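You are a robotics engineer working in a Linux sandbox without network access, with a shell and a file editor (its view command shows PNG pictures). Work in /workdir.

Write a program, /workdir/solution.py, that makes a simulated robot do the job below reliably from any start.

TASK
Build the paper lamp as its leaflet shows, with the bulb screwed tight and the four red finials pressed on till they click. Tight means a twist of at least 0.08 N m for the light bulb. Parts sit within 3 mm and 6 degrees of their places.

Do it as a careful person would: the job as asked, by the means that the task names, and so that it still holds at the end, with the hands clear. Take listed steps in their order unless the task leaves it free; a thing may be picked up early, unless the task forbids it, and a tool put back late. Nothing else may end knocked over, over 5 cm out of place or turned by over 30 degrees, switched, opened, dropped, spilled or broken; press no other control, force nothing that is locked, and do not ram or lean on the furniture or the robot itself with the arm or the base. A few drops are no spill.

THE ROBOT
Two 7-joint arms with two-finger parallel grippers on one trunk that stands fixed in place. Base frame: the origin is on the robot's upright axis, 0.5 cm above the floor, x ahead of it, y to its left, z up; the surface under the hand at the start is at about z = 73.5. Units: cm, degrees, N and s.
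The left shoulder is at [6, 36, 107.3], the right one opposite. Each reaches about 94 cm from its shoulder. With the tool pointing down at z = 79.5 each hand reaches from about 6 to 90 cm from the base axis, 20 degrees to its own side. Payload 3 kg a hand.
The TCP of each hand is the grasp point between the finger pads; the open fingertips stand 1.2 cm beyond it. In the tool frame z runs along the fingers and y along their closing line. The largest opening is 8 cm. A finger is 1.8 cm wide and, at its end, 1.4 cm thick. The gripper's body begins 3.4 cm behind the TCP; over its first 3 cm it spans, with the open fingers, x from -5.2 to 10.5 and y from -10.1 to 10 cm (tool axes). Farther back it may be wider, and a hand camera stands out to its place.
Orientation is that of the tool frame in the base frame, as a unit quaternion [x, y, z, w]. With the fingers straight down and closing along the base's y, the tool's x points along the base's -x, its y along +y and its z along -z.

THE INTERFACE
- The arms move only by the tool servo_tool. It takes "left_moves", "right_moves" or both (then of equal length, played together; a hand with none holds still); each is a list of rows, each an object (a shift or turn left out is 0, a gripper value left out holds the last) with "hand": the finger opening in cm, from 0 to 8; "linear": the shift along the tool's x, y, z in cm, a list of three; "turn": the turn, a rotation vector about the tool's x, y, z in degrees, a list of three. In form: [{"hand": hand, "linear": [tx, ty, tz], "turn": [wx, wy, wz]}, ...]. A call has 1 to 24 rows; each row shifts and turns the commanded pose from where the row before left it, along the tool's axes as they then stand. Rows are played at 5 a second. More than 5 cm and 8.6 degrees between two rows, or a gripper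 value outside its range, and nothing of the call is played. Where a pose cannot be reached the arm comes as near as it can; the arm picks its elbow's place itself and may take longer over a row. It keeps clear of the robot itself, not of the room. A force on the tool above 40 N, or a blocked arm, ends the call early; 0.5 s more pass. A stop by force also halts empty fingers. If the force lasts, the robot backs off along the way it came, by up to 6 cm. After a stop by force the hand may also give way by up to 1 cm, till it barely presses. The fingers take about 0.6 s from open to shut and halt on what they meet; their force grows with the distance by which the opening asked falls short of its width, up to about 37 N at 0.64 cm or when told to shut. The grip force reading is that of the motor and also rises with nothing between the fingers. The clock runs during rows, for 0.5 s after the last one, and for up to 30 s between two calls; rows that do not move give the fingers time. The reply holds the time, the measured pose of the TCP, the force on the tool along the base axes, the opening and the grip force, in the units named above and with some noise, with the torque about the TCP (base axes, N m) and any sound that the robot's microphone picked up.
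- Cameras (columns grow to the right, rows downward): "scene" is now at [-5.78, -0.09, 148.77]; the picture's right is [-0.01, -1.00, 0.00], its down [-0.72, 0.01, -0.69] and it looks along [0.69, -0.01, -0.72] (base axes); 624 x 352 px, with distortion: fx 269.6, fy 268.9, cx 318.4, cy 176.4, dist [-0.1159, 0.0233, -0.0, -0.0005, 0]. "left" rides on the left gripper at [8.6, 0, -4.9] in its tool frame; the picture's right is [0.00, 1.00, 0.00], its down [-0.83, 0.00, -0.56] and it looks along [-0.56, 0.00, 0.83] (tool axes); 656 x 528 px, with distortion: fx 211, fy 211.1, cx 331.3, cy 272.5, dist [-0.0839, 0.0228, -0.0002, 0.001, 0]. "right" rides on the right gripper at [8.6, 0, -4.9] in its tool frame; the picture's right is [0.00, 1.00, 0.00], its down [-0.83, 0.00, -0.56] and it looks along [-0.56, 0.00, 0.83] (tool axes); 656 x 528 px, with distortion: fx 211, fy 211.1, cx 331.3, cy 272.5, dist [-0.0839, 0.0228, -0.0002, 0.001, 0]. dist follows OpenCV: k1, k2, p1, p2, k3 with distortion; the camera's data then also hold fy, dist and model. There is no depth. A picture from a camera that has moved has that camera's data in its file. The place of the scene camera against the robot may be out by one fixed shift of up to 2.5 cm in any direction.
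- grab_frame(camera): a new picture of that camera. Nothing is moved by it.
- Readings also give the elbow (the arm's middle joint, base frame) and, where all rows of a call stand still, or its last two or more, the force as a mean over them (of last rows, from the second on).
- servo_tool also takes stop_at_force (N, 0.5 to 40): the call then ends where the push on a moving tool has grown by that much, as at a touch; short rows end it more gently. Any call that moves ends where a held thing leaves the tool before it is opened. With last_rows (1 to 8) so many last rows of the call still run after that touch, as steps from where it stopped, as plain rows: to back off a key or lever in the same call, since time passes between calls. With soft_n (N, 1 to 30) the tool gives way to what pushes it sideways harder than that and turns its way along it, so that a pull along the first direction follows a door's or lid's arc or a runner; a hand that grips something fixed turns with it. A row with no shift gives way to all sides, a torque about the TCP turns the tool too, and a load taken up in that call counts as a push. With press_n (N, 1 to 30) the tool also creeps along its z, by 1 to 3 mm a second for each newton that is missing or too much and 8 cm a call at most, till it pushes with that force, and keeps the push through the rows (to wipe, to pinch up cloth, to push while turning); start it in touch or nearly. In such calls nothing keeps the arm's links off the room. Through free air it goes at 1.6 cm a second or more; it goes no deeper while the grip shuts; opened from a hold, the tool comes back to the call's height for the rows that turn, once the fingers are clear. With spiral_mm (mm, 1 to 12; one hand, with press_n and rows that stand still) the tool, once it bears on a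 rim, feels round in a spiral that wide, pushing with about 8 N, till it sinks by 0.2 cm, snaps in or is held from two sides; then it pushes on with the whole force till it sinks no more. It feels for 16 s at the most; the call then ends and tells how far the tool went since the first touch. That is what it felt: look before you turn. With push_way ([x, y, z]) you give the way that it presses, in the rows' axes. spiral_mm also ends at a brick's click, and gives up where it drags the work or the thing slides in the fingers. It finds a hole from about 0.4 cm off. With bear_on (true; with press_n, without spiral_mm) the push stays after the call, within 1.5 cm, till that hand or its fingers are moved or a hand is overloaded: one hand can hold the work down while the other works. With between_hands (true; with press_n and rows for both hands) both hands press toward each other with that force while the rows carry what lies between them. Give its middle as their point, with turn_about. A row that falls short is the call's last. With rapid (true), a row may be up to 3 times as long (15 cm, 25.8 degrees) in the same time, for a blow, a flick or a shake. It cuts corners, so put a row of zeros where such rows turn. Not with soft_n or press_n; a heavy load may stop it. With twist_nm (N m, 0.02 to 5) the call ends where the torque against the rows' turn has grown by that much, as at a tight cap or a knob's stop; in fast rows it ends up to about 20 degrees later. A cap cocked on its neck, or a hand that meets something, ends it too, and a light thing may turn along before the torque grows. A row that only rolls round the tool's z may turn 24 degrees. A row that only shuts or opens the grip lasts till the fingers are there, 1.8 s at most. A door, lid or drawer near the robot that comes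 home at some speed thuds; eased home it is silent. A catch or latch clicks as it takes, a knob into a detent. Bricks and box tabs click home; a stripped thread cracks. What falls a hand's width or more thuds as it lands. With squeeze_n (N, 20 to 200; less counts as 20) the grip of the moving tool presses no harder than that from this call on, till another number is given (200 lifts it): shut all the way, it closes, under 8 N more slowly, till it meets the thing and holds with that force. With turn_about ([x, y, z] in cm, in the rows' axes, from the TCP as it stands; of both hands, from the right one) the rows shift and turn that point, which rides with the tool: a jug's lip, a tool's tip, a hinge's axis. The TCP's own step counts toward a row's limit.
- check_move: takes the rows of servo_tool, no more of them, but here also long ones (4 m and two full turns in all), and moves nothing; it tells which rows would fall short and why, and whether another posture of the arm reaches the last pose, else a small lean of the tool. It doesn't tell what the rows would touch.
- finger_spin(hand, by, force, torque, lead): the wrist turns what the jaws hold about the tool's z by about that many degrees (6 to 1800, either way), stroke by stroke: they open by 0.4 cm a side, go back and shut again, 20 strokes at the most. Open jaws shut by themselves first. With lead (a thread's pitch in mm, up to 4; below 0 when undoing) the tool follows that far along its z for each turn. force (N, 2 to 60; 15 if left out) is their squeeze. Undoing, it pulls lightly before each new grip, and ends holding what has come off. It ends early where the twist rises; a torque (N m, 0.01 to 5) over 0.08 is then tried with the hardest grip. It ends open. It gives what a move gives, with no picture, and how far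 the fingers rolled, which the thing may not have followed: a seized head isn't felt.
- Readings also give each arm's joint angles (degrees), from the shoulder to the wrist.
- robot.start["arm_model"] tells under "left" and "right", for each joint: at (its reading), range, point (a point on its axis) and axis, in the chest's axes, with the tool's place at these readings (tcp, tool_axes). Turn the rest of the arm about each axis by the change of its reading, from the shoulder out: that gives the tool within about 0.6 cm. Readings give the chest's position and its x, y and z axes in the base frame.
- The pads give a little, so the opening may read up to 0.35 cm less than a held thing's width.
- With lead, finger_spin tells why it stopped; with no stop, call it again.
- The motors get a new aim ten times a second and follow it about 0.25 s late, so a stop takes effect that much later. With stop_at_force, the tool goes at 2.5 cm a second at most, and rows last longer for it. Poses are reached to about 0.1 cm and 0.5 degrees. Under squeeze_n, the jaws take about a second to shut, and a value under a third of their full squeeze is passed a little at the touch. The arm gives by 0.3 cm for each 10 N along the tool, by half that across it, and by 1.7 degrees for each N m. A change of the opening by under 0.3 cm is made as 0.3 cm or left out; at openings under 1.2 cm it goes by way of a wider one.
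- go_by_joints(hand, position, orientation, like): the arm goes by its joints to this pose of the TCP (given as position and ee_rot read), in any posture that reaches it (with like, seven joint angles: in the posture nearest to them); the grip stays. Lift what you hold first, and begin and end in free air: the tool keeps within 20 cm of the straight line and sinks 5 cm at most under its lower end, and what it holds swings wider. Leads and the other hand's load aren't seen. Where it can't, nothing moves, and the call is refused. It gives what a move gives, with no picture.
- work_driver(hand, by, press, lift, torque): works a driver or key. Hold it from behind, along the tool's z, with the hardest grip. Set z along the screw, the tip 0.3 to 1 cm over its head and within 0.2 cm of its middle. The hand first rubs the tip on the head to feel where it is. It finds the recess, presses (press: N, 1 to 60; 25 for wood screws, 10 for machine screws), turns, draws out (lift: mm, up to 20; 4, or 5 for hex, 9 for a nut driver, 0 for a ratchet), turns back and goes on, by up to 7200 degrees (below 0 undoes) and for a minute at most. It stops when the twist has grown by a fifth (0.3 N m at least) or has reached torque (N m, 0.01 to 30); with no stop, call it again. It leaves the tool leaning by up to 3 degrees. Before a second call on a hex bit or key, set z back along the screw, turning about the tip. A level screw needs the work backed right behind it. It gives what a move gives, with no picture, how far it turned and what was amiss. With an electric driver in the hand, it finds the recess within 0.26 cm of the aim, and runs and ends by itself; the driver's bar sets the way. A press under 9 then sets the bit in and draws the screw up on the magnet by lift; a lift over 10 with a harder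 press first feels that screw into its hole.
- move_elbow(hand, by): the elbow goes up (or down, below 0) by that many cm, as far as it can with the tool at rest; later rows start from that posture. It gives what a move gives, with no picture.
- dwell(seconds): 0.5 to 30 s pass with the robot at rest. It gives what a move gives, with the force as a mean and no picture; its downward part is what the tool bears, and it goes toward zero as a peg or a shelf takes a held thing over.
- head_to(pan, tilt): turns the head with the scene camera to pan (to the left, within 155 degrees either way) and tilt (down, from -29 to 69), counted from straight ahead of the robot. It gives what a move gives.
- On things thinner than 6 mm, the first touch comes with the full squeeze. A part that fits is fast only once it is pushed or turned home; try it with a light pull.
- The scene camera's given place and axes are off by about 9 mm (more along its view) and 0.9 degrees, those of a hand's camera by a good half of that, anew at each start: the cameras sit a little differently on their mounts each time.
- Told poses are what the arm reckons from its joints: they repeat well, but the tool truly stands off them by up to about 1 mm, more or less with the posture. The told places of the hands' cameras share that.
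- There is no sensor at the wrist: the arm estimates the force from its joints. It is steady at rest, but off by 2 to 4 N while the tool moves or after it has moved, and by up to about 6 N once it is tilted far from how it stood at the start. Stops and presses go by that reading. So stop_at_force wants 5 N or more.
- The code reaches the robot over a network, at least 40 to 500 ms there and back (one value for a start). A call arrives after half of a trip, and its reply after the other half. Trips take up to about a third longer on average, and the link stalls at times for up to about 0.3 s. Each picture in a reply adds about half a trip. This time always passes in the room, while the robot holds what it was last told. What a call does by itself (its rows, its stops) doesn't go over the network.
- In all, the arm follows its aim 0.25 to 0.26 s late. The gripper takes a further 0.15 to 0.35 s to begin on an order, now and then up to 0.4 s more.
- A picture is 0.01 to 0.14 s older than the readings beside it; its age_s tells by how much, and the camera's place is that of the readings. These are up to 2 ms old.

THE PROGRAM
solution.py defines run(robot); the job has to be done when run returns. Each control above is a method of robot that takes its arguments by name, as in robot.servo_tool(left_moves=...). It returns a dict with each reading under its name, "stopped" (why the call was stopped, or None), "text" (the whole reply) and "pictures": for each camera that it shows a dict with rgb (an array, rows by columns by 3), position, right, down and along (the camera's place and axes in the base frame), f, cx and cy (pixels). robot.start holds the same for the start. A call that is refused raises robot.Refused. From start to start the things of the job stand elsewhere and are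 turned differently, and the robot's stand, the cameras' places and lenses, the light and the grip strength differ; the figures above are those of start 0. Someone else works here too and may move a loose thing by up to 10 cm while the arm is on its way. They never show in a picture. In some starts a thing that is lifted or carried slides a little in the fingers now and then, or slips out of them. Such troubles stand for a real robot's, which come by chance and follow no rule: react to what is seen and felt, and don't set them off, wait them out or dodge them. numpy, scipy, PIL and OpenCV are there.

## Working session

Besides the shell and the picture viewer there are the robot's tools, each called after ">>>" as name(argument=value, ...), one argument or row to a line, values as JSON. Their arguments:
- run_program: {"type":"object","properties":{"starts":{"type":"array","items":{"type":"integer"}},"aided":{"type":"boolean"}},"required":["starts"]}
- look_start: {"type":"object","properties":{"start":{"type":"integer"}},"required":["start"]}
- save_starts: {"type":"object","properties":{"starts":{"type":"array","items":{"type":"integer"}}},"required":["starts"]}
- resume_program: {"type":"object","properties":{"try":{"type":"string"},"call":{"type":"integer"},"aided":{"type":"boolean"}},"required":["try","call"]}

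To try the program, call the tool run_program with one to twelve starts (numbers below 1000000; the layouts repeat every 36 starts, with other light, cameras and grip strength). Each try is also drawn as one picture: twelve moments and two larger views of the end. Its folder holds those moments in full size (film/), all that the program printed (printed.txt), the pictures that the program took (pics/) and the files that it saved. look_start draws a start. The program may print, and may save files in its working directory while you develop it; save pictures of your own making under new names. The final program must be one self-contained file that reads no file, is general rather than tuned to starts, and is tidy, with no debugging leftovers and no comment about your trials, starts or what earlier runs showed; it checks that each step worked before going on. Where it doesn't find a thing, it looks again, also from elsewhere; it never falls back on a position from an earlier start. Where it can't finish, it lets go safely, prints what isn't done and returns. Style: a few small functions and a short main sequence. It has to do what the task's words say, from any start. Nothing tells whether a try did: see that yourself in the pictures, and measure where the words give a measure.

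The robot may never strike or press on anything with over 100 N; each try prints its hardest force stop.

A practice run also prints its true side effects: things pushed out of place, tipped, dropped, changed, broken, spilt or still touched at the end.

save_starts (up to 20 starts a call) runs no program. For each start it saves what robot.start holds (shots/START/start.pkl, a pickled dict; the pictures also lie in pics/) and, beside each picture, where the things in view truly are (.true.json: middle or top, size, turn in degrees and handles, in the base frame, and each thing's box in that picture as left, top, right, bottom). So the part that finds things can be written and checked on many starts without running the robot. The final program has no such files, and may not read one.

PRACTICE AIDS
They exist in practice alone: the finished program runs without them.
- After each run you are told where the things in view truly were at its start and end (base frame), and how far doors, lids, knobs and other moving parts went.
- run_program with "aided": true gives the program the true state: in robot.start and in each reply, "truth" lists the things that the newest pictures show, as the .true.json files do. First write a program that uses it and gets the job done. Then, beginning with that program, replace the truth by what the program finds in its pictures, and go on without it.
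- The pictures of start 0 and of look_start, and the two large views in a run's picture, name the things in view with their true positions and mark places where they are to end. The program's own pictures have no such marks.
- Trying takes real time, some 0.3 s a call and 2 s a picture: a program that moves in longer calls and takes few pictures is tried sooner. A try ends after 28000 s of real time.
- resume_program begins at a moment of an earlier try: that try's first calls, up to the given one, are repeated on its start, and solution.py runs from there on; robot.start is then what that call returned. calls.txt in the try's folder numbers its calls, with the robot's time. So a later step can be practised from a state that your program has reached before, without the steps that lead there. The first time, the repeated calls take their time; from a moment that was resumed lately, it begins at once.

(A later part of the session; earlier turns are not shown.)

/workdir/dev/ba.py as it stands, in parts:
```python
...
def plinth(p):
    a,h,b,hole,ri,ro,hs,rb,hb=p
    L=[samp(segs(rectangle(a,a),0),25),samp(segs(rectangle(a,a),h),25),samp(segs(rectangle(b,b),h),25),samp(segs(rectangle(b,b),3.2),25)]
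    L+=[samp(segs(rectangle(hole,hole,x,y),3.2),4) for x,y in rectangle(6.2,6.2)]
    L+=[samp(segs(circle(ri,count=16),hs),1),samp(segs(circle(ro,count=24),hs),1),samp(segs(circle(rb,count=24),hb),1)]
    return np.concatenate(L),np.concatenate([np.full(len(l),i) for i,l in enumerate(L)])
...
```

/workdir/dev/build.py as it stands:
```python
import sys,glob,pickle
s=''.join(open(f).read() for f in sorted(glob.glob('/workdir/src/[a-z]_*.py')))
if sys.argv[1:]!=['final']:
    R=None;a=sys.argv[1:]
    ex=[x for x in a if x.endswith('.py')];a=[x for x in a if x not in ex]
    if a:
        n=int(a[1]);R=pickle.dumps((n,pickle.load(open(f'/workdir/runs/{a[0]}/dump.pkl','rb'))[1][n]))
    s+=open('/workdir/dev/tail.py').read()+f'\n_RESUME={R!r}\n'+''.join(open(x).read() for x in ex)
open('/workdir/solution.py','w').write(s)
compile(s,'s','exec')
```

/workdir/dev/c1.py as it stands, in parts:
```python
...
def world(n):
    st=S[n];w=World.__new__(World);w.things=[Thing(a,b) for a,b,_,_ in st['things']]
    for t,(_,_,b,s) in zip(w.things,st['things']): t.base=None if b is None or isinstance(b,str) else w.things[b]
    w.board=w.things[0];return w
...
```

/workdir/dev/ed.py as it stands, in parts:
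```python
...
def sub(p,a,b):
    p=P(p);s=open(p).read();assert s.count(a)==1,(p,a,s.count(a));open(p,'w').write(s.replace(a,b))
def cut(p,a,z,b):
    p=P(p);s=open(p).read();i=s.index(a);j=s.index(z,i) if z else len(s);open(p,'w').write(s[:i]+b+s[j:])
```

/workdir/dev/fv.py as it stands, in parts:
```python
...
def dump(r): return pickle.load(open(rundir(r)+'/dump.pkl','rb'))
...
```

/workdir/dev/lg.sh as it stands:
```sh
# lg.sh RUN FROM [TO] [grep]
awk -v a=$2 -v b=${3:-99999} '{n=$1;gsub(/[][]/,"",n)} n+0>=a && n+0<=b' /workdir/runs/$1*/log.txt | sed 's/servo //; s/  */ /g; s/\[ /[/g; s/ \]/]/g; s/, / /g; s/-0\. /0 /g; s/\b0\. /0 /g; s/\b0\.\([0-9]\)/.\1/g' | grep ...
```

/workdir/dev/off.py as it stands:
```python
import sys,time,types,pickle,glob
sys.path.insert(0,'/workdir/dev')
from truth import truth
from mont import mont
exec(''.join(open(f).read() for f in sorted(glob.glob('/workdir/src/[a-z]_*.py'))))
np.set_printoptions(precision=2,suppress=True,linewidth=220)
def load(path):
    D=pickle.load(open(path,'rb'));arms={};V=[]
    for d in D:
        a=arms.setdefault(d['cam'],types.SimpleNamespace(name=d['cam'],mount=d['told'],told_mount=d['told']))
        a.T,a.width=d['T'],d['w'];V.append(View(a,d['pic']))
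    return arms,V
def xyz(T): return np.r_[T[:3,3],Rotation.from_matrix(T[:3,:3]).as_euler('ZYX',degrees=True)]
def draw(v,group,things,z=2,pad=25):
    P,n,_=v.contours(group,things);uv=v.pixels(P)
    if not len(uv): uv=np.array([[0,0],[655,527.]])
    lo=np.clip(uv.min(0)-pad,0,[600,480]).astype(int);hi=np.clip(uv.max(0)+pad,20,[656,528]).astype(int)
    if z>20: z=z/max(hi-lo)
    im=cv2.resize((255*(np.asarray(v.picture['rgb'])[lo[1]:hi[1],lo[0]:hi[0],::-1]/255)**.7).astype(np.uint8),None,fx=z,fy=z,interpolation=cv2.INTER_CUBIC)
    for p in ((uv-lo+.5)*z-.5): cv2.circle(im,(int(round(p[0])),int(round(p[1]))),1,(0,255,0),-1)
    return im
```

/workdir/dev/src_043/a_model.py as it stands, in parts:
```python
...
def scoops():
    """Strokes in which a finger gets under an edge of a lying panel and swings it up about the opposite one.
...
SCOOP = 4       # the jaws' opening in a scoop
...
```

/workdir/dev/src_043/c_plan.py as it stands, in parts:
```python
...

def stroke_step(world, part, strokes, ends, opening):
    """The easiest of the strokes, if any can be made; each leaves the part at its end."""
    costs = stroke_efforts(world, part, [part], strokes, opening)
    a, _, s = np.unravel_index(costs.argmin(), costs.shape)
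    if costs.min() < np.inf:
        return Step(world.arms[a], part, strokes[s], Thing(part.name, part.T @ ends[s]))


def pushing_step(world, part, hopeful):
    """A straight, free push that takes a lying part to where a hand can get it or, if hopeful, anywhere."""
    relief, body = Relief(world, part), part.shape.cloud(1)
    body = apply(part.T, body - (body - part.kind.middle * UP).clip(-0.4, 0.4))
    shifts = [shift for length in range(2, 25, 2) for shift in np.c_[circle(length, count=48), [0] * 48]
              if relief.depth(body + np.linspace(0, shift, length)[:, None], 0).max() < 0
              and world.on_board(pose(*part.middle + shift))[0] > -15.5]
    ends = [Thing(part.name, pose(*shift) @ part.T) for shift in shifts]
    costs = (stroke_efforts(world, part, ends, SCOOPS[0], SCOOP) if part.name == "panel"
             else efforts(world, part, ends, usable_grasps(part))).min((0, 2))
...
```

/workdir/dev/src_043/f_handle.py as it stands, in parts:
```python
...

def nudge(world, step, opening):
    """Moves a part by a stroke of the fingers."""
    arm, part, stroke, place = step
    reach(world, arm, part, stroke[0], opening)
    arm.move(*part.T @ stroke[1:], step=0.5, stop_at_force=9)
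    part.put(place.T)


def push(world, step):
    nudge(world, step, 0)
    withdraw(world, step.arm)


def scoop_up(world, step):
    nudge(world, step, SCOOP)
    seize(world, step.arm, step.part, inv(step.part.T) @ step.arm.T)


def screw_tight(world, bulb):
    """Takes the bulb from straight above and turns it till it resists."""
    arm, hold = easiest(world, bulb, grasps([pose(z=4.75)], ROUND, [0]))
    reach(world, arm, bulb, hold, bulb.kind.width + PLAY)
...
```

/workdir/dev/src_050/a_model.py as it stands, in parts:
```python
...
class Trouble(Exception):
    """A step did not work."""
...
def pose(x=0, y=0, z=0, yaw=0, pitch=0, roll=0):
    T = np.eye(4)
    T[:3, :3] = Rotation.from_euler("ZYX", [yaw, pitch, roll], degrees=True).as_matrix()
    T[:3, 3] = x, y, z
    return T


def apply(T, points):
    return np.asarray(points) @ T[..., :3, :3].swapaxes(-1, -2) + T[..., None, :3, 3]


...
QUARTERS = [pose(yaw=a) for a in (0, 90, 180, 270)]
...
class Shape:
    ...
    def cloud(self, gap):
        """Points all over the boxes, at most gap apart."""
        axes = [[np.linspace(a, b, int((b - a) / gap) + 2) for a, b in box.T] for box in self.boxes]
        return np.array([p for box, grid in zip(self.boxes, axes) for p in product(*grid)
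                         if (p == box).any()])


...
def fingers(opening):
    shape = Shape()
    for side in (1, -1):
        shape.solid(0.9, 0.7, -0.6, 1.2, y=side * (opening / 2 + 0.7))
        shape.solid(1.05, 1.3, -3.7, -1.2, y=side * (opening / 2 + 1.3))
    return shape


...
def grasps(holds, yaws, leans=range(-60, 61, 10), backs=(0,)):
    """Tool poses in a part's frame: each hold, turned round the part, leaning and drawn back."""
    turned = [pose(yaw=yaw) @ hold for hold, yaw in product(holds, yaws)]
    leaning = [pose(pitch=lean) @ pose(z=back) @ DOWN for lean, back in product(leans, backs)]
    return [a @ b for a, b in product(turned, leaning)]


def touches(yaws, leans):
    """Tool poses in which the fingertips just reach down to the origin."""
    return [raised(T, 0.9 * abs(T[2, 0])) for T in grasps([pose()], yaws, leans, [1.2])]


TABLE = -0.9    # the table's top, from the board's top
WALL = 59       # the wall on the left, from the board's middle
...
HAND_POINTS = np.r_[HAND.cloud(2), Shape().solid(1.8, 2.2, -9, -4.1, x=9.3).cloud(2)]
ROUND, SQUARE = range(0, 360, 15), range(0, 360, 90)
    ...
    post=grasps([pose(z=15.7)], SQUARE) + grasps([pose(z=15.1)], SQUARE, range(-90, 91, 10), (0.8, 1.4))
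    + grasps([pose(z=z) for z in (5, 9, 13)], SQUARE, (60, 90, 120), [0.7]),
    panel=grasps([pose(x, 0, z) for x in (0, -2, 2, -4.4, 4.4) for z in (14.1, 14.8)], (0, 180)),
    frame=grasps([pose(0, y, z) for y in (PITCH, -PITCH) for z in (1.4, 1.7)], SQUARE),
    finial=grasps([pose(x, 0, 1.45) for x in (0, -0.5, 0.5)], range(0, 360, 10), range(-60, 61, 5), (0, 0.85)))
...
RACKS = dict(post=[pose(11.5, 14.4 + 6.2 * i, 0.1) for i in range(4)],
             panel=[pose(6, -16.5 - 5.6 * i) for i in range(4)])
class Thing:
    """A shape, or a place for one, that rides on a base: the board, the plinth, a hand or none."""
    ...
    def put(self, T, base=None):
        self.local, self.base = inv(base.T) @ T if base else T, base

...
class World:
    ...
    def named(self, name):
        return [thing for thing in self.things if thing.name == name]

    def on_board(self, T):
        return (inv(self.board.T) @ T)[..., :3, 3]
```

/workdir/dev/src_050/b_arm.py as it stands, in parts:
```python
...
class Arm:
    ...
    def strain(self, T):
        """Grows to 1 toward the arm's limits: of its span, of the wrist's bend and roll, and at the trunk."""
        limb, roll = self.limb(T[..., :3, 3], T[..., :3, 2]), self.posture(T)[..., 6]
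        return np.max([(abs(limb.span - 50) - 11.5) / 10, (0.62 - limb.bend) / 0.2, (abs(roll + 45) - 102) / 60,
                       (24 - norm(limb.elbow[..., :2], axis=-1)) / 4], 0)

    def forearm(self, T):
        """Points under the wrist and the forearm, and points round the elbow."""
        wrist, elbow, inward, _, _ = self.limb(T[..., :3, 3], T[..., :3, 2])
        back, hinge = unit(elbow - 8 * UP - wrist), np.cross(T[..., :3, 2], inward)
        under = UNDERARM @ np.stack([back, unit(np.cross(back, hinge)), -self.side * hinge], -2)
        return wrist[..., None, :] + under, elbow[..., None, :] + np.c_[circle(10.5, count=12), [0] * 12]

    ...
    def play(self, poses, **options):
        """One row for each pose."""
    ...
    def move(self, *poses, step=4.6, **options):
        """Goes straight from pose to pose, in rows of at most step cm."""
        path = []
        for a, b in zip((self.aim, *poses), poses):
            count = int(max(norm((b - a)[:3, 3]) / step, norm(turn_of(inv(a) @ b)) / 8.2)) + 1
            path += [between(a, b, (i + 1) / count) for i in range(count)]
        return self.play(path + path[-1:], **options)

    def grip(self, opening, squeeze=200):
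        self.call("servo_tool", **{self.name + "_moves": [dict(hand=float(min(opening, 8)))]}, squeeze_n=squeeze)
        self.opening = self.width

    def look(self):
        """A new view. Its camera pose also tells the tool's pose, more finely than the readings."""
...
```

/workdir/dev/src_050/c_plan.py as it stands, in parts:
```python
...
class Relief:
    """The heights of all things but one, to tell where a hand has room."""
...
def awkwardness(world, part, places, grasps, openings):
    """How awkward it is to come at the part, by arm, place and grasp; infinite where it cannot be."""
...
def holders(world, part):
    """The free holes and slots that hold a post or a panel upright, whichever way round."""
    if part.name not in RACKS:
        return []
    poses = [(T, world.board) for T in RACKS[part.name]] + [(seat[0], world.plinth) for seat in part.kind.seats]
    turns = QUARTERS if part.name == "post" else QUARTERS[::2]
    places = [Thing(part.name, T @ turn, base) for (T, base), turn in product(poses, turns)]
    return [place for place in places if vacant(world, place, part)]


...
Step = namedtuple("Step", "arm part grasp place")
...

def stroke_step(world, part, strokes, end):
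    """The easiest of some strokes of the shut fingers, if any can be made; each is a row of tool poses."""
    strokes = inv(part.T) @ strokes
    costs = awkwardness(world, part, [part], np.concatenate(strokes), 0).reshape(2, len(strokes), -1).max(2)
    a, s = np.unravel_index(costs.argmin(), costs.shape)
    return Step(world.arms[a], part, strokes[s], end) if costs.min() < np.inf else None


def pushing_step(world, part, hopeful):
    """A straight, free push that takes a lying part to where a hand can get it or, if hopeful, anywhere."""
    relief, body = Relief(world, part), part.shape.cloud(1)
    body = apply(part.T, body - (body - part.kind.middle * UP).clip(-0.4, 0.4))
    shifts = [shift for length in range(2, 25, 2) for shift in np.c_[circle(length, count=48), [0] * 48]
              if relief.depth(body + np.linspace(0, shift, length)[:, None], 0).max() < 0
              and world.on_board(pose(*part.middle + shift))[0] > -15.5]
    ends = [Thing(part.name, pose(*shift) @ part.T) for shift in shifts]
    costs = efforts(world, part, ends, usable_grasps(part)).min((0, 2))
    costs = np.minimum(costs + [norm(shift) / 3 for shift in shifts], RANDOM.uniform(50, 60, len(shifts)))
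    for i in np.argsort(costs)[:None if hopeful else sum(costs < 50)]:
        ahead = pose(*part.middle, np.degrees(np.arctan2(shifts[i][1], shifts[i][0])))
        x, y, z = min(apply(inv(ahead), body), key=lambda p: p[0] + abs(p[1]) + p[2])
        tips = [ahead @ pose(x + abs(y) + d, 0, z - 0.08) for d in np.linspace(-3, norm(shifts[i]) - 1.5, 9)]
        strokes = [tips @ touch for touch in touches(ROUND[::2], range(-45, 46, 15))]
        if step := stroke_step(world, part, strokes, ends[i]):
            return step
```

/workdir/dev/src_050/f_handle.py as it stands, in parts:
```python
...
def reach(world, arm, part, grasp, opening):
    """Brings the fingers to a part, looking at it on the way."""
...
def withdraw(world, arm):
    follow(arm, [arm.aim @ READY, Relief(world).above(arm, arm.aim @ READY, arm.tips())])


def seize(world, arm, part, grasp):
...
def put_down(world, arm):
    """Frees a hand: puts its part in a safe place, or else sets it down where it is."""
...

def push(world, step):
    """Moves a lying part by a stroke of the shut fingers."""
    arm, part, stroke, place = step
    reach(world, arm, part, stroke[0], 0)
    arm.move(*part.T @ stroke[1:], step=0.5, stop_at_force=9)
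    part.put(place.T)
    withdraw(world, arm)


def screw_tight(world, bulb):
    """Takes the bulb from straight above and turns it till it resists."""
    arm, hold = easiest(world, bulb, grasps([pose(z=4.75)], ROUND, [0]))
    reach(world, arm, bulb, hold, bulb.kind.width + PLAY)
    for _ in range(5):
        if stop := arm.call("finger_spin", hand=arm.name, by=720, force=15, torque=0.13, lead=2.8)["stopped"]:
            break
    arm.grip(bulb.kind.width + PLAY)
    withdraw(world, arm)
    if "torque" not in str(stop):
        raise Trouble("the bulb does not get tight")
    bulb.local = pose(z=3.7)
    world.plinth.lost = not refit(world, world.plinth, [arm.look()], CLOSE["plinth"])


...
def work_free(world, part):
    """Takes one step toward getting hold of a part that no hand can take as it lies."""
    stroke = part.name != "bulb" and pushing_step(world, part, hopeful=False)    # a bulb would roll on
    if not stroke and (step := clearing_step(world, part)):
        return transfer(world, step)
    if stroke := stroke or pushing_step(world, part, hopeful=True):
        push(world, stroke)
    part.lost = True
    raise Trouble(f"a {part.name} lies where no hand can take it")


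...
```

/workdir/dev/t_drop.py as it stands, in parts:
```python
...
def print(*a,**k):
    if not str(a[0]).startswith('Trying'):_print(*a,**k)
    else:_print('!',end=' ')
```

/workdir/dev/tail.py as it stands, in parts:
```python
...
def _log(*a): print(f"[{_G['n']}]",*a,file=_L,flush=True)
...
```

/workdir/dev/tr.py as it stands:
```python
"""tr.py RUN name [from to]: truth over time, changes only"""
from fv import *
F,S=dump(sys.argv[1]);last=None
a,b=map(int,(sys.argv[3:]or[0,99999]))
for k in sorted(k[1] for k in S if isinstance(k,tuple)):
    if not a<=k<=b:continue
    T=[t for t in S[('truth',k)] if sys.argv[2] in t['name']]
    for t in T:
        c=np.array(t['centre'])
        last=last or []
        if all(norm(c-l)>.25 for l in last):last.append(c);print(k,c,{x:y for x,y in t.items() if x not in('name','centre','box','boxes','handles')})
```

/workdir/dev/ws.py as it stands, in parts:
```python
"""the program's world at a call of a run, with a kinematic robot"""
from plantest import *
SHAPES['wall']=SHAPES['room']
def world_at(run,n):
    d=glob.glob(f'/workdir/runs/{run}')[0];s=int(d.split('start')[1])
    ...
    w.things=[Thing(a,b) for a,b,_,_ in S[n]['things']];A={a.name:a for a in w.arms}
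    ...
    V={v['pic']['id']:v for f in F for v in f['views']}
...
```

View /workdir/dev/m.png

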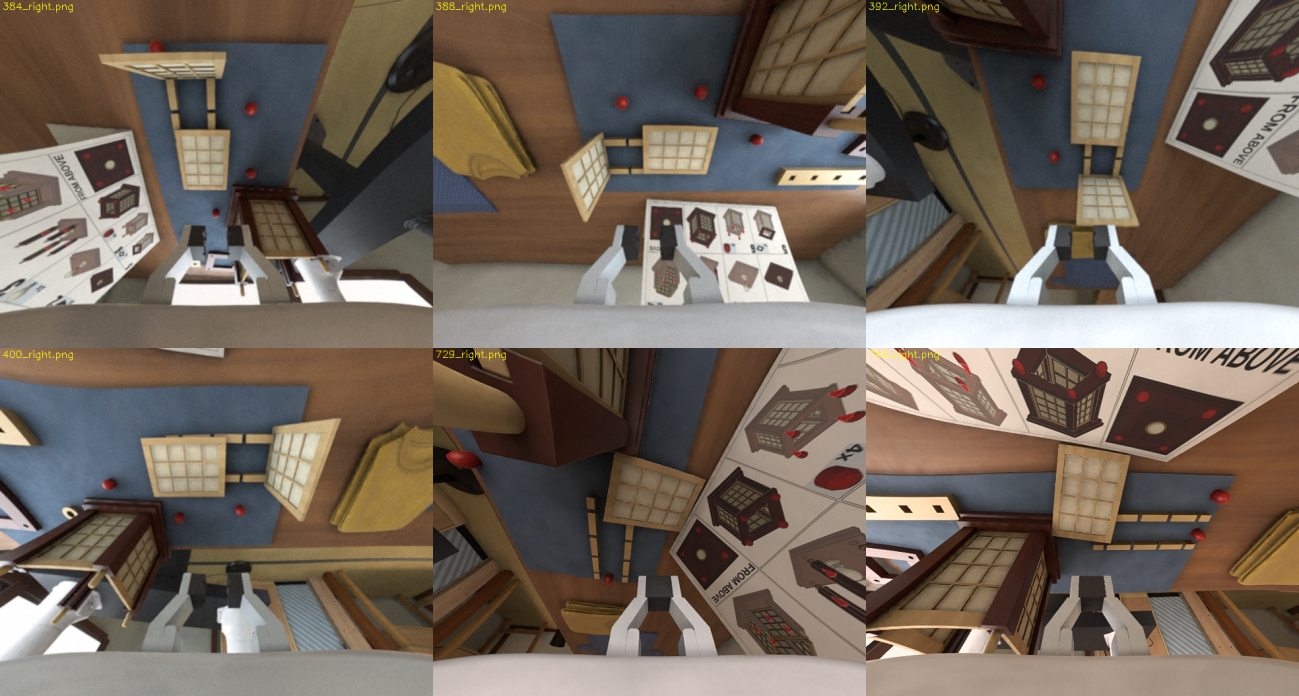

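```bash
cd /workdir/dev && cat ed.py fv.py | head -30; python3 - <<'E'
from ed import *
sub('a','''    + grasps([pose(z=z) for z in (5, 9, 13)], SQUARE, (60, 90, 120), [0.7]),
''','''    + grasps([pose(z=z) for z in (5, 9, 13)], SQUARE, (60, 90, 120), [0.7])
    + grasps([pose(z=z) for z in (7, 9, 11)], SQUARE, [90], [1.7]),
''')
sub('a','''TABLE = -0.9 ''','''def scoops(depth):
    """Strokes in which an open finger gets under a lying panel's edge and swings it up about the other one.

    Shutting the jaws makes the rest of the swing. Each stroke comes with the pose in which the panel ends.
    """
    for face, edge, share, slope in product((0, 180), SQUARE, np.linspace(-0.45, 0.45, 13), (20, 30, 40, 50)):
        length, width = (10.9, 14.9) if edge % 180 else (14.9, 10.9)
        hinge = pose(z=7.45, yaw=face, pitch=edge) @ pose(share * width / 2, -0.3, -length / 2)
        swings = np.linspace(0, slope - np.degrees(3 / length), 5)
        pads = [hinge @ pose(roll=-swing) @ pose(z=length + gap, roll=swing - slope) @ pose(0, WIDE / 2, -depth)
                for swing, gap in [(0, 0.5), *zip(swings, np.linspace(-0.3, -1, 5))]]
        for touch in touches((0, 180), [0]):
            yield pads @ touch, pads[-1] @ inv(hinge @ pose(0, 0.3, length - depth))


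WIDE = 8        # the largest opening of the jaws
TABLE = -0.9 ''')
sub('b','min(opening, 8)','min(opening, WIDE)')
sub('c','''    turns = QUARTERS if''','''    if part.name == "panel":    # its rack also takes it on a long edge
        poses += [(T @ pose(-7.45 * side, 0, 5.45, pitch=90 * side), world.board)
                  for T, side in product(RACKS["panel"], (1, -1))]
    turns = QUARTERS if''')
sub('c','that hold a post or a panel upright, whichever','that hold a post or a panel up, whichever')
cut('c','def stroke_step','def pushing_step','''def stroke_step(world, part, strokes, ends, opening):
    """The easiest of some strokes, if any can be made; each is a row of tool poses in the part's frame."""
    costs = awkwardness(world, part, [part], np.concatenate(strokes), opening).reshape(2, len(strokes), -1).max(2)
    a, s = np.unravel_index(costs.argmin(), costs.shape)
    return Step(world.arms[a], part, strokes[s], Thing(part.name, ends[s])) if costs.min() < np.inf else None


def scooping_step(world, panel):
    """A stroke under a lying panel, as deep as there is room for, with the pad flat enough to carry it."""
    for depth in (1.3, 0.9, 0.65, 0.45):
        strokes, ends = map(np.array, zip(*scoops(depth)))
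        flat = (panel.T @ strokes)[:, 0, 2, 2] > -0.83
        if step := stroke_step(world, panel, strokes[flat], panel.T @ ends[flat], WIDE):
            return step


''')
sub('c','stroke_step(world, part, strokes, ends[i])','stroke_step(world, part, inv(part.T) @ strokes, [ends[i].T] * len(strokes), 0)')
cut('f','def push(','def screw_tight','''def nudge(world, step, opening):
    """Moves a lying part by a stroke of the fingers."""
    arm, part, stroke, place = step
    reach(world, arm, part, stroke[0], opening)
    arm.move(*part.T @ stroke[1:], step=0.5, stop_at_force=9)
    part.put(place.T)


def push(world, step):
    nudge(world, step, 0)
    withdraw(world, step.arm)


def scoop_up(world, step):
    """Lifts a fallen panel by its edge and stands it in its rack."""
    nudge(world, step, WIDE)
    seize(world, step.arm, step.part, inv(step.part.T) @ step.arm.T)
    put_down(world, step.arm)


''')
sub('f','''    stroke = part.name != "bulb" and''','''    if step := part.name == "panel" and scooping_step(world, part):
        return scoop_up(world, step)
    stroke = part.name != "bulb" and''')
E
diff <(cat ../dev/src_050/*.py) <(cat ../src/*.py) | grep -c '^[<>]'; grep -n "def pushing_step\|def screw_tight" ../src/*.py; grep "FLAT" ../runs/049*/log.txt | cut -c1-70
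```

```text
import glob
P=lambda p:glob.glob(f'/workdir/src/{p}_*.py')[0] if len(p)==1 else '/workdir/'+p
def sub(p,a,b):
    p=P(p);s=open(p).read();assert s.count(a)==1,(p,a,s.count(a));open(p,'w').write(s.replace(a,b))
def cut(p,a,z,b):
    p=P(p);s=open(p).read();i=s.index(a);j=s.index(z,i) if z else len(s);open(p,'w').write(s[:i]+b+s[j:])
"""fv.py RUN fit#... : overlays of logged fits (red = before, green = after)"""
from off import *
def restore(run,f):
    arms={};V=[]
    for d in f['views']:
        a=arms.setdefault(d['cam'],FakeArm(d['cam']));a.T,a.width,a.mount=d['T'],d['w'],d['mount']
        V.append(View(a,dict(d['pic'],rgb=cv2.imread(f"{run}/v{d['pic']['id']}.jpg")[...,::-1])))
    t=Thing(f['name'],f['T0'])
    if f['held']:t.put(f['T0'],a)
    w=World.__new__(World);w.things=[t];w.arms=list(arms.values())
    for n,T,r in f['others']:
        o=Thing(n,T);w.things.append(o)
        if r:o.put(T,t)
    w.board=w.named('board')[0];w.plinth=(w.named('plinth')+[None])[0]
    return w,t,V
class FakeArm(Arm):
    T=width=None
    def __init__(s,n):s.name=n
def rundir(r): return glob.glob(f'/workdir/runs/{r}')[0] if '_' in r else glob.glob(f'/workdir/runs/{r}_*')[0]
def dump(r): return pickle.load(open(rundir(r)+'/dump.pkl','rb'))
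if __name__=='__main__':
    ims=[];size=int(sys.argv[1])
    for k in sys.argv[2:]:
        if k.startswith('0') or '_' in k: run=rundir(k);F,S=dump(k);continue
67
../src/c_plan.py:290:def pushing_step(world, part, hopeful):
../src/f_handle.py:154:def screw_tight(world, bulb):
../runs/049_start204/log.txt:[2510] FLAT [ 0.49 -0.22  6.16] normal [-
../runs/049_start212/log.txt:[345] FLAT [ -8.05 -20.9    1.78] normal 
../runs/049_start212/log.txt:[345] FLAT [  5.49 -14.8    1.91] normal 
../runs/049_start213/log.txt:[356] FLAT [ 22.39 -16.15  -0.56] normal 
../runs/049_start213/log.txt:[356] FLAT [ -0.41 -16.18   2.28] normal 
../runs/049_start215/log.txt:[300] FLAT [  1.68 -16.35   5.94] normal 
../runs/049_start216/log.txt:[619] FLAT [ 10.43 -20.55   2.41] normal 
```

```bash
cd /workdir/dev && cat > sc1.py <<'E'
from ws import *
for run,n in (('049_start212',344),('049_start213',355),('049_start215',299),('049_start216',618),('049_start204',2509)):
    F,S=pickle.load(open(f'/workdir/runs/{run}/dump.pkl','rb'));n=max(k for k in S if isinstance(k,int) and k<=n+1)
    w,R,F,S=world_at(run,n)
    for p in w.named('panel'):
        if p.seated or p.upright:continue
        t=time.time();st=scooping_step(w,p)
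        print(run,n,w.on_board(pose(*p.middle)),'plinth',w.on_board(w.plinth.T)[:2],st and (st.arm.name,xyz(st.grasp[0]).round(1),(inv(w.board.T)@p.T@st.grasp[0])[:3,2:].T.ravel()),f'{time.time()-t:.1f}s')
E
python3 sc1.py 2>&1 | grep -v -i "gimbal\|def xyz"
```

```text
049_start212 344 [ -8.05 -20.9    1.78] plinth [3.98 0.12] ('left', array([  2.5,   2.7,  12.8,  -0. ,   0. , 140. ]), array([  0.58,   0.25,  -0.78, -11.32, -25.03,   5.47])) 0.4s
049_start213 355 [ 22.39 -16.15  -0.56] plinth [4.52 2.22] None 1.2s
049_start213 355 [ -0.41 -16.18   2.28] plinth [4.52 2.22] None 1.3s
049_start215 299 [  1.68 -16.35   5.94] plinth [4.01 0.02] ('right', array([   4.5,    3.4,    9.1, -160. ,   90. ,    0. ]), array([ -0.51,   0.59,  -0.62,   6.48, -18.73,   8.39])) 0.3s
049_start216 618 [22.37 -6.16 -0.52] plinth [-7.34 -1.96] None 1.1s
049_start216 618 [ 10.43 -20.55   2.41] plinth [-7.34 -1.96] None 1.2s
049_start204 2509 [ 0.49 -0.22  6.16] plinth [3.86 0.19] None 1.1s
049_start204 2509 [ 22.5  -27.63  -0.51] plinth [3.86 0.19] None 1.1s
```

```bash
cd /workdir && cat > dev/t_r.py <<'E'

_inst=install
def install(world,name):
    if name=='panel':_inst(world,name)
_su=scoop_up
def scoop_up(world,st):
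    T=inv(world.board.T)@st.part.T@st.grasp[0]
    _log('===== SCOOP',st.arm.name,world.on_board(pose(*st.part.middle)),'tool',T[:3,2],T[:3,3]);print('SCOOP',end=' ');_su(world,st)
_adv=advance
def advance(world,parts):
    if world.mishaps>3:world.mishaps=99;raise Trouble('enough')
    _adv(world,parts)
def clear_hands(w):pass
E
python3 dev/build.py 049_start212 344 dev/t_r.py; sed -n '340,346p' runs/049_start212/calls.txt
```

```text
340 552.8 s servo_tool
341 555.0 s servo_tool
342 557.2 s servo_tool
343 559.3 s servo_tool
344 561.3 s servo_tool
345 561.4 s grab_frame
```

>>> resume_program(
  try="049_start212",
  call=344,
  aided=true,
)

```text
start 212: the program ran to its end; ended at 1216 s after 337 calls; force stops 0; side effects: none; picture: runs/051_start212/film.png
truly, at the start (base frame, cm): lamp plinth middle [63.4, 5.1, 78.4], turned -96.0 degrees; grooved post middle [74.0, 37.2, 85.3], turned -96.0 degrees; grooved post middle [73.4, 31.0, 85.3], turned -6.0 degrees; grooved post middle [72.8, 24.8, 85.3], turned -6.0 degrees; grooved post middle [72.2, 18.7, 85.3], turned -96.0 degrees; paper panel middle [63.7, -11.8, 83.2], turned 174.0 degrees; paper panel middle [63.2, -17.4, 83.2], turned 174.0 degrees; paper panel middle [62.6, -23.0, 83.2], turned 174.0 degrees; paper panel middle [62.1, -28.5, 83.2], turned 174.0 degrees; top frame middle [57.5, 37.3, 76.4], turned -123.0 degrees; light bulb middle [44.2, 4.8, 77.2], turned 13.0 degrees; red finial middle [43.9, 0.8, 77.0], turned -13.0 degrees; red finial middle [46.6, -29.6, 77.0], turned -151.0 degrees; red finial middle [43.9, -14.9, 77.0], turned -63.0 degrees; red finial middle [42.2, -28.1, 77.0], turned 52.0 degrees; blue work board middle [59.4, 5.5, 76.1], turned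 -96.0 degrees
truly, at the end (base frame, cm): lamp plinth middle [63.4, 5.1, 78.4], turned -96.0 degrees; grooved post middle [56.6, -0.5, 87.0], turned -7.0 degrees; grooved post middle [57.8, 11.8, 87.0], turned -97.0 degrees; grooved post middle [69.0, -1.7, 87.0], turned 85.0 degrees; grooved post middle [70.2, 10.6, 87.0], turned 175.0 degrees; paper panel middle [63.9, 11.2, 86.5], turned 174.0 degrees; paper panel middle [60.9, -19.4, 78.0], turned -2.0 degrees; paper panel middle [69.6, 4.4, 86.5], turned 84.0 degrees; paper panel middle [64.9, -9.8, 77.6], turned 86.0 degrees; top frame middle [57.5, 37.3, 76.4], turned -123.0 degrees; light bulb middle [44.2, 4.8, 77.2], turned 13.0 degrees; red finial middle [43.9, 0.8, 77.0], turned -13.0 degrees; red finial middle [46.6, -29.6, 77.0], turned -151.0 degrees; red finial middle [43.9, -14.9, 77.0], turned -63.0 degrees; red finial middle [42.2, -28.1, 77.0], turned 52.0 degrees; folded yellow t-shirt middle [54.5, -56.2, 77.9], turned -94.0 degrees
SCOOP Trying again: the panel is not where it was.
SCOOP Trying again: the panel is not in the right hand.
Trying again: a panel is nowhere to be seen.
Stopping: enough. Not done: panel, frame, finial.
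END calls 681 clock 1215 cpu 215
```

```bash
cd /workdir && sh dev/lg.sh 051 344 700 "SCOOP|SEARCH|TROUBLE|=====" ; sh dev/lg.sh 051 344 470 | grep -A14 SCOOP | cut -c1-130; cd dev; python3 tr.py 051 panel 344 700 | cut -c1-150
```

```text
[361] SEARCHED panel [5.49 -14.81 1.87] tilt90 err .1 true tilt 90
[361] ===== SCOOP left [-8.05 -20.9 1.78] tool [.58 .25 -.78] [-11.32 -25.03 5.47]
[500] ===== pane@500r2/0 [6.23 -16.09 2.26] -> [3.96 -6.11 3.29] grasp [0 0 14.1 180. 0 0.]
[508] TROUBLE the panel is not where it was ['advance' 'transfer' 'transfer' 'reach' 'confirm']
[529] SEARCHED panel [5.93 -24.25 2.25] tilt87 err .1 true tilt 93
[529] ===== SCOOP right [5.93 -24.25 2.25] tool [-.64 .05 -.76] [8.79 -22.18 4.54]
[540] TROUBLE the panel is not in the right hand ['work_free' 'scoop_up' 'scoop_up' 'seize' 'check_load']
[681] TROUBLE a panel is nowhere to be seen ['install' 'advance' 'advance' 'search' 'search']
[681] SEARCHED panel LOST [2.09 -24.37 5.92] tilt87 err 4.1 true tilt 93
[681] TROUBLE enough ['run' 'run' 'install' 'install' 'advance']
[361] ===== SCOOP left [-8.05 -20.9 1.78] tool [.58 .25 -.78] [-11.32 -25.03 5.47]
[362] l t600 1 [61.51 47.52 107.73] F [1.1 .8 1.1] w 7.99 j3 -19.6 
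[363] r t604 14 [58.93 -23.22 105.08] F [.0 .9 -.2] w 1.52 j3 8.9 
[364] r t608 15 [57.41 -26.66 105.73] F [1.7 1.1 .1] w 1.52 j3 7.6 
[365] r t611 15 [55.95 -30.19 106.44] F [.6 .4 -.6] w 1.52 j3 7.6 
[366] r t614 13 [54.65 -33.2 107.11] F [.0 -.4 -.8] w 1.52 j3 8.7 
[367] r t618 13 [53.42 -36.26 107.74] F [-.3 .3 -.6] w 1.52 j3 7.2 
[368] l t622 16 [52.58 31.01 105.26] F [.5 -.6 -.3] w 7.99 j3 -10.8 
[369] go_by l t623 0 [52.57 31.01 105.21] F [1.6 .4 -.4] w 7.99 j3 -2.1 
[370] l t627 17 [47.51 12.55 98.44] F [.2 -.5 2.1] w 7.99 j3 5.7 
[371] l t631 17 [42.89 -5.72 90.87] F [.7 -.4 .2] w 7.99 j3 17.0 
[372] go_by l t632 0 [42.87 -5.67 90.85] F [.8 1.2 -.7] w 7.99 j3 1.1 
[373] l t635 11 [43.94 -18.99 83.58] F [-.2 .1 .0] w 7.99 j3 7.0 
[374] go_by l t636 0 [43.97 -18.97 83.62] F [-.3 -.2 .3] w 7.99 j3 2.7 
[375] fit#1 panel 1 .72 [.07 -.09 0 -.24 0 -.29]
349 [63.9 11.2 86.5] {'size': [10.9, 0.6, 14.9], 'yaw': 174.0, 'tilt': 0, 'foot_top_z': [79.0, 93.9]}
349 [ 49.3 -14.7  77.5] {'size': [10.9, 0.6, 14.9], 'yaw': 109.0, 'tilt': 78, 'foot_top_z': [75.7, 79.3]}
349 [69.6  4.4 86.5] {'size': [10.9, 0.6, 14.9], 'yaw': 84.0, 'tilt': 0, 'foot_top_z': [79.0, 93.9]}
349 [63.4 -9.9 77.6] {'size': [10.9, 0.6, 14.9], 'yaw': 81.0, 'tilt': 90, 'foot_top_z': [77.3, 77.9]}
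382 [ 53.  -13.3  85.4] {'size': [10.9, 0.6, 14.9], 'yaw': 109.0, 'tilt': 38, 'foot_top_z': [79.3, 91.5]}
382 [65.1 -9.5 78.5] {'size': [10.9, 0.6, 14.9], 'yaw': 87.0, 'tilt': 98, 'foot_top_z': [75.7, 81.3]}
390 [64.3 -8.6 88.2] {'size': [10.9, 0.6, 14.9], 'yaw': -6.0, 'tilt': 3, 'foot_top_z': [80.4, 95.9]}
390 [64.9 -9.8 77.6] {'size': [10.9, 0.6, 14.9], 'yaw': 86.0, 'tilt': 90, 'foot_top_z': [77.3, 77.9]}
392 [ 63.7 -14.6  88.2] {'size': [10.9, 0.6, 14.9], 'yaw': -6.0, 'tilt': 4, 'foot_top_z': [80.5, 96.0]}
394 [ 64.  -11.6  88.2] {'size': [10.9, 0.6, 14.9], 'yaw': -6.0, 'tilt': 4, 'foot_top_z': [80.4, 95.9]}
399 [64.  -8.4 87.9] {'size': [10.9, 0.6, 14.9], 'yaw': -6.0, 'tilt': 1, 'foot_top_z': [80.4, 95.3]}
401 [ 63.4 -14.5  87.8] {'size': [10.9, 0.6, 14.9], 'yaw': -6.0, 'tilt': 1, 'foot_top_z': [80.4, 95.3]}
403 [ 63.7 -11.5  87.9] {'size': [10.9, 0.6, 14.9], 'yaw': -6.0, 'tilt': 1, 'foot_top_z': [80.4, 95.4]}
455 [ 63.7 -14.5  87.9] {'size': [10.9, 0.6, 14.9], 'yaw': -7.0, 'tilt': 2, 'foot_top_z': [80.3, 95.6]}
471 [64.3 -8.5 87.8] {'size': [10.9, 0.6, 14.9], 'yaw': -6.0, 'tilt': 3, 'foot_top_z': [80.1, 95.5]}
475 [ 64.  -11.5  87.8] {'size': [10.9, 0.6, 14.9], 'yaw': -6.0, 'tilt': 3, 'foot_top_z': [80.1, 95.5]}
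500 [ 62.9 -19.3  78. ] {'size': [10.9, 0.6, 14.9], 'yaw': -6.0, 'tilt': 93, 'foot_top_z': [77.3, 78.7]}
542 [ 60.9 -19.4  78. ] {'size': [10.9, 0.6, 14.9], 'yaw': -2.0, 'tilt': 93, 'foot_top_z': [77.3, 78.7]}
```

```bash
cd /workdir && sh dev/lg.sh 051 533 541 | cut -c1-130; cat > dev/t_s.py <<'E'

def show(world,arm,part,tag):
    arm.look();t=min([t for t in _S[('truth',_G['n'])] if 'panel' in t['name']],key=lambda t:norm(t['centre']-part.middle))
    print(tag,_G['n'],world.on_board(pose(*t['centre'])).round(1),t['yaw'],t['tilt'],(t['foot_top_z']-world.board.T[2,3]).round(1),'tip',[world.on_board(arm.T@pose(0,s*arm.width/2,1.2)).round(1) for s in(1,-1) if s*arm.T[2,1]<0][0])
def nudge(world, step, opening):
    arm, part, stroke, place = step
    reach(world, arm, part, stroke[0], opening);show(world,arm,part,'s')
    for T in part.T@stroke[1:]:
        arm.move(T, step=0.5, stop_at_force=9);show(world,arm,part,'')
    arm.grip(0);show(world,arm,part,f'shut {arm.width}')
    world.mishaps=99;raise Trouble('end')
E
python3 - <<'E'
import pickle
F,S=pickle.load(open('/workdir/runs/051_start212/dump.pkl','rb'));print([k for k in S if isinstance(k,int) and 525<k<535])
E
sed -n '527,531p' runs/051_start212/calls.txt; python3 dev/build.py 051_start212 529 dev/t_r.py dev/t_s.py
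```

```text
[533] go_by r t855 0 [67.81 -17.83 87.84] F [.8 -.3 -1.9] w 7.99 j3 .9 
[534] fit#69 panel 1 .74 [.03 .01 -.01 .21 0 -.09]
[535] r t857 3 [67.68 -17.78 82.38] F [.6 .6 -1.0] w 7.99 j3 1.2 
[536] fit#70 panel 1 .86 [.03 0 .01 -.08 0 -.01]
[537] r t860 9 7 [65.92 -17.44 80.32] F [1.2 -1.1 -1.5] w 7.99 j3 1.3 
[538] r t864 19 9 [62.78 -17.43 85.85] F [2.0 1.1 -3.0] w 7.99 j3 1.8 
[539] r t866 1 [62.78 -17.43 85.85] F [2.0 .9 -2.9] w .0 j3 1.8 
[540] r t867 1 [62.78 -17.43 85.85] F [2.1 .9 -2.8] w 1.52 j3 1.8 
[540] TROUBLE the panel is not in the right hand ['work_free' 'scoop_up' 'scoop_up' 'seize' 'check_load']
[541] r t870 10 [59.16 -18.93 93.82] F [-.3 .3 -.7] w 1.52 j3 -1.3 
[526, 527, 528, 529, 530, 531, 532, 533, 534]
527 829.4 s servo_tool
528 830.4 s go_by_joints
529 830.6 s grab_frame
530 848.6 s servo_tool
531 851.3 s servo_tool
```

>>> resume_program(
  try="051_start212",
  call=529,
  aided=true,
)

```text
start 212: the program ran to its end; ended at 857 s after 22 calls; force stops 0; side effects: none; picture: runs/052_start212/film.png
truly, at the start (base frame, cm): lamp plinth middle [63.4, 5.1, 78.4], turned -96.0 degrees; grooved post middle [74.0, 37.2, 85.3], turned -96.0 degrees; grooved post middle [73.4, 31.0, 85.3], turned -6.0 degrees; grooved post middle [72.8, 24.8, 85.3], turned -6.0 degrees; grooved post middle [72.2, 18.7, 85.3], turned -96.0 degrees; paper panel middle [63.7, -11.8, 83.2], turned 174.0 degrees; paper panel middle [63.2, -17.4, 83.2], turned 174.0 degrees; paper panel middle [62.6, -23.0, 83.2], turned 174.0 degrees; paper panel middle [62.1, -28.5, 83.2], turned 174.0 degrees; top frame middle [57.5, 37.3, 76.4], turned -123.0 degrees; light bulb middle [44.2, 4.8, 77.2], turned 13.0 degrees; red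 finial middle [43.9, 0.8, 77.0], turned -13.0 degrees; red finial middle [46.6, -29.6, 77.0], turned -151.0 degrees; red finial middle [43.9, -14.9, 77.0], turned -63.0 degrees; red finial middle [42.2, -28.1, 77.0], turned 52.0 degrees; blue work board middle [59.4, 5.5, 76.1], turned -96.0 degrees
truly, at the end (base frame, cm): lamp plinth middle [63.4, 5.1, 78.4], turned -96.0 degrees; grooved post middle [56.6, -0.5, 87.0], turned -7.0 degrees; grooved post middle [57.8, 11.8, 87.0], turned -97.0 degrees; grooved post middle [69.0, -1.7, 87.0], turned 85.0 degrees; grooved post middle [70.2, 10.6, 87.0], turned 175.0 degrees; paper panel middle [63.9, 11.2, 86.5], turned 174.0 degrees; paper panel middle [61.0, -19.3, 78.0], turned -2.0 degrees; paper panel middle [69.6, 4.4, 86.5], turned 84.0 degrees; paper panel middle [64.9, -9.8, 77.6], turned 86.0 degrees; top frame middle [57.5, 37.3, 76.4], turned -123.0 degrees; light bulb middle [44.2, 4.8, 77.2], turned 12.0 degrees; red finial middle [43.9, 0.8, 77.0], turned -13.0 degrees; red finial middle [46.6, -29.6, 77.0], turned -151.0 degrees; red finial middle [43.9, -14.9, 77.0], turned -63.0 degrees; red finial middle [42.2, -28.1, 77.0], turned 52.0 degrees; blue work board middle [59.4, 5.5, 76.1], turned -96.0 degrees
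SCOOP s 539 [  5.9 -24.3   2.2] -6.0 93 [1.5 2.9] tip [ 10.9 -22.    1.1]
 541 [  5.6 -24.4   2.2] -6.0 93 [1.5 2.9] tip [ 10.2 -22.    1.1]
 543 [  5.2 -24.4   2.2] -5.0 93 [1.5 2.9] tip [ 10.2 -22.1   1.5]
 545 [  4.  -24.5   2.2] -2.0 93 [1.5 2.9] tip [  9.3 -22.1   4.1]
 547 [  4.  -24.5   2.2] -2.0 93 [1.5 2.9] tip [  8.7 -22.3   5.4]
 549 [  4.  -24.5   2.2] -2.0 93 [1.5 2.9] tip [  7.8 -22.3   6.6]
shut 0.0 551 [  4.  -24.5   2.2] -2.0 93 [1.5 2.9] tip [  4.7 -22.4   9.2]
Stopping: end. Not done: panel, frame, finial.
END calls 551 clock 857 cpu 5
```

```bash
cd /workdir/dev && python3 - <<'E'
from ed import *
cut('a','def scoops','WIDE = 8','''def scoops(depth):
    """Strokes in which an open finger gets under a lying panel's edge and swings it up about the other one.

    The pad flattens as it rises, and shutting the jaws ends the swing. Each comes with the panel's last pose.
    """
    for face, edge, share, slope in product((0, 180), SQUARE, np.linspace(-0.45, 0.45, 13), range(20, 51, 5)):
        length, width = (10.9, 14.9) if edge % 180 else (14.9, 10.9)
        hinge = pose(z=7.45, yaw=face, pitch=edge) @ pose(share * width / 2, -0.3, -length / 2)
        lift = max(slope - 15 - np.degrees(3 / length), 0)
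        pads = [hinge @ pose(roll=-up * lift) @ pose(z=length + gap, roll=up * (lift + 15) - slope)
                @ pose(0, WIDE / 2, -depth) for up, gap in [(0, 0.5), (0, -0.2), (0.3, -0.3), (1, -0.6)]]
        for touch in touches((0, 180), [0]):
            yield pads @ touch, pads[-1] @ inv(hinge @ pose(0, 0.3, length - depth))


''')
cut('f','def nudge(','def screw_tight','''def push(world, step):
    """Moves a lying part by a stroke of the shut fingers."""
    arm, part, stroke, place = step
    reach(world, arm, part, stroke[0], 0)
    arm.move(*part.T @ stroke[1:], step=0.5, stop_at_force=9)
    part.put(place.T)
    withdraw(world, arm)


def scoop_up(world, step):
    """Lifts a fallen panel's edge, briskly so that it has no time to slide off, and stands it in its rack."""
    arm, part, stroke, place = step
    reach(world, arm, part, stroke[0], WIDE)
    arm.move(part.T @ stroke[1], step=0.4, stop_at_force=7)
    arm.play([part.T @ stroke[-1]] * 2, rapid=True)
    part.put(place.T)
    seize(world, arm, part, inv(part.T) @ arm.T)
    put_down(world, arm)


''')
E
cat > t_s.py <<'E'

def show(world,arm,part,tag):
    arm.look();t=min([t for t in _S[('truth',_G['n'])] if 'panel' in t['name']],key=lambda t:norm(t['centre']-part.middle))
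    print(tag,_G['n'],world.on_board(pose(*t['centre'])).round(1),t['yaw'],t['tilt'],(t['foot_top_z']-world.board.T[2,3]).round(1),'tip',[world.on_board(arm.T@pose(0,s*arm.width/2,1.2)).round(1) for s in(1,-1) if s*arm.T[2,1]<0][0],'err',(arm.T[:3,:3].T@(t['centre']-part.middle)).round(1))
def seize(world, arm, part, grasp):
    show(world,arm,part,'up');arm.grip(0);show(world,arm,part,f'shut {arm.width}')
    world.mishaps=99;raise Trouble('end')
E
cd ..; python3 dev/build.py 051_start212 529 dev/t_r.py dev/t_s.py
```

```text
(no output)
```

>>> resume_program(
  try="051_start212",
  call=529,
  aided=true,
)

```text
start 212: the program ran to its end; ended at 1025 s after 100 calls; force stops 0; side effects: none; picture: runs/053_start212/film.png
truly, at the start (base frame, cm): lamp plinth middle [63.4, 5.1, 78.4], turned -96.0 degrees; grooved post middle [74.0, 37.2, 85.3], turned -96.0 degrees; grooved post middle [73.4, 31.0, 85.3], turned -6.0 degrees; grooved post middle [72.8, 24.8, 85.3], turned -6.0 degrees; grooved post middle [72.2, 18.7, 85.3], turned -96.0 degrees; paper panel middle [63.7, -11.8, 83.2], turned 174.0 degrees; paper panel middle [63.2, -17.4, 83.2], turned 174.0 degrees; paper panel middle [62.6, -23.0, 83.2], turned 174.0 degrees; paper panel middle [62.1, -28.5, 83.2], turned 174.0 degrees; top frame middle [57.5, 37.3, 76.4], turned -123.0 degrees; light bulb middle [44.2, 4.8, 77.2], turned 13.0 degrees; red finial middle [43.9, 0.8, 77.0], turned -13.0 degrees; red finial middle [46.6, -29.6, 77.0], turned -151.0 degrees; red finial middle [43.9, -14.9, 77.0], turned -63.0 degrees; red finial middle [42.2, -28.1, 77.0], turned 52.0 degrees; blue work board middle [59.4, 5.5, 76.1], turned -96.0 degrees
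truly, at the end (base frame, cm): lamp plinth middle [63.4, 5.1, 78.4], turned -96.0 degrees; grooved post middle [56.6, -0.5, 87.0], turned -7.0 degrees; grooved post middle [57.8, 11.8, 87.0], turned -97.0 degrees; grooved post middle [69.0, -1.7, 87.0], turned 85.0 degrees; grooved post middle [70.2, 10.6, 87.0], turned 175.0 degrees; paper panel middle [63.9, 11.2, 86.5], turned 174.0 degrees; paper panel middle [73.2, -23.4, 76.0], turned -6.0 degrees; paper panel middle [69.6, 4.4, 86.5], turned 84.0 degrees; paper panel middle [64.9, -9.8, 77.6], turned 86.0 degrees; top frame middle [57.5, 37.3, 76.4], turned -123.0 degrees; light bulb middle [44.2, 4.8, 77.2], turned 13.0 degrees; red finial middle [43.9, 0.8, 77.0], turned -13.0 degrees; red finial middle [46.6, -29.6, 77.0], turned -151.0 degrees; red finial middle [43.9, -14.9, 77.0], turned -63.0 degrees; red finial middle [42.2, -28.1, 77.0], turned 52.0 degrees; paper lamp leaflet middle [90.6, -3.0, 88.1], turned -93.0 degrees
Trying again: a panel lies where no hand can take it.
Trying again: a panel lies where no hand can take it.
Trying again: a panel lies where no hand can take it.
Trying again: a panel lies where no hand can take it.
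Stopping: enough. Not done: panel, frame, finial.
END calls 629 clock 1024 cpu 58
```

```bash
cd /workdir/dev && cat > sc2.py <<'E'
from ws import *
def why(w,p,depths=(.9,.45)):
    relief=Relief(w,p);tips=fingers(8).cloud(1)
    for d in depths:
        S,_=map(np.array,zip(*scoops(d)));T=p.T@S
        T=T[(T[:,0,2,2]>-.83)&(T[:,-1,2,2]<-.45)];T=T[(relief.depth(apply(T,tips),0)<-.1).all(1)]
        B=inv(w.board.T)@T;key=np.degrees(np.arctan2(B[:,0,1,2],B[:,0,0,2])).round(-1)
        for k in np.unique(key):
            U=T[key==k];o=f'd{d} dir{k:.0f} n{len(U)}'
            for a in w.arms:
                h=relief.depth(apply(U,HAND_POINTS),.2);f,e=a.forearm(U);f=relief.depth(f,1.2)+.6;s=a.strain(U)
                i=np.argmin((h.max(1)+.1).clip(0)+(f.max(1)+.1).clip(0)+10*(s.max(1)-.96).clip(0))
                o+=f' | {a.name[0]} hand{h[i].round(1)} fore{f[i].max():.1f} strain{s[i][[0,-1]]}'
            print(o)
if __name__=='__main__':
    w,R,F,S=world_at('051_start212',529)
    for p in w.named('panel'):
        if not p.seated: print(w.on_board(pose(*p.middle)));why(w,p)
E
python3 sc2.py
```

```text
[  5.93 -24.25   2.25]
d0.9 dir0 n48 | l hand[-0.6 -0.6 -1.1 -2.1] fore-6.7 strain[1.26 2.44] | r hand[-0.9 -0.9 -1.4 -2.4] fore-10.4 strain[4.25 5.02]
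d0.9 dir180 n42 | l hand[-1.3 -1.7 -1.   2.6] fore3.4 strain[2.38 2.74] | r hand[-1.3 -1.4 -1.   0.1] fore-19.1 strain[0.54 0.96]
d0.45 dir0 n48 | l hand[-0.9 -0.9 -1.4 -2.3] fore-7.1 strain[1.26 2.45] | r hand[-1.2 -1.2 -1.7 -2.6] fore-10.7 strain[4.24 5.02]
d0.45 dir90 n28 | l hand[-1.3 -1.3 -2.5 -4.2] fore-10.6 strain[2.34 2.59] | r hand[-1.3 -1.3 -2.5 -4.2] fore-17.1 strain[1.28 1.57]
d0.45 dir180 n44 | l hand[-0.7 -1.6 -0.5  2.5] fore3.2 strain[2.4  2.77] | r hand[-1.6 -1.6 -1.3  2.5] fore-19.2 strain[0.57 0.99]
[  5.48 -14.84   1.86]
d0.45 dir-0 n52 | l hand[-0.7 -0.7 -1.9 -4.4] fore-0.8 strain[2.64 3.6 ] | r hand[-0.7 -0.7 -1.9 -4.5] fore-11.5 strain[3.5  4.22]
d0.45 dir180 n52 | l hand[3.9 1.3 3.5 3.2] fore2.0 strain[2.09 2.43] | r hand[3.9 1.4 3.5 3.2] fore-13.9 strain[0.99 1.31]
```

```bash
cd /workdir/dev && python3 - <<'E'
from ed import *
sub('a','def scoops(depth):','def scoops(depth, easing=0):')
sub('a','slope - 15 - np','slope - easing - np')
sub('a','(lift + 15)','(lift + easing)')
E
cd ..; python3 dev/build.py 051_start212 529 dev/t_r.py dev/t_s.py
```

```text
(no output)
```

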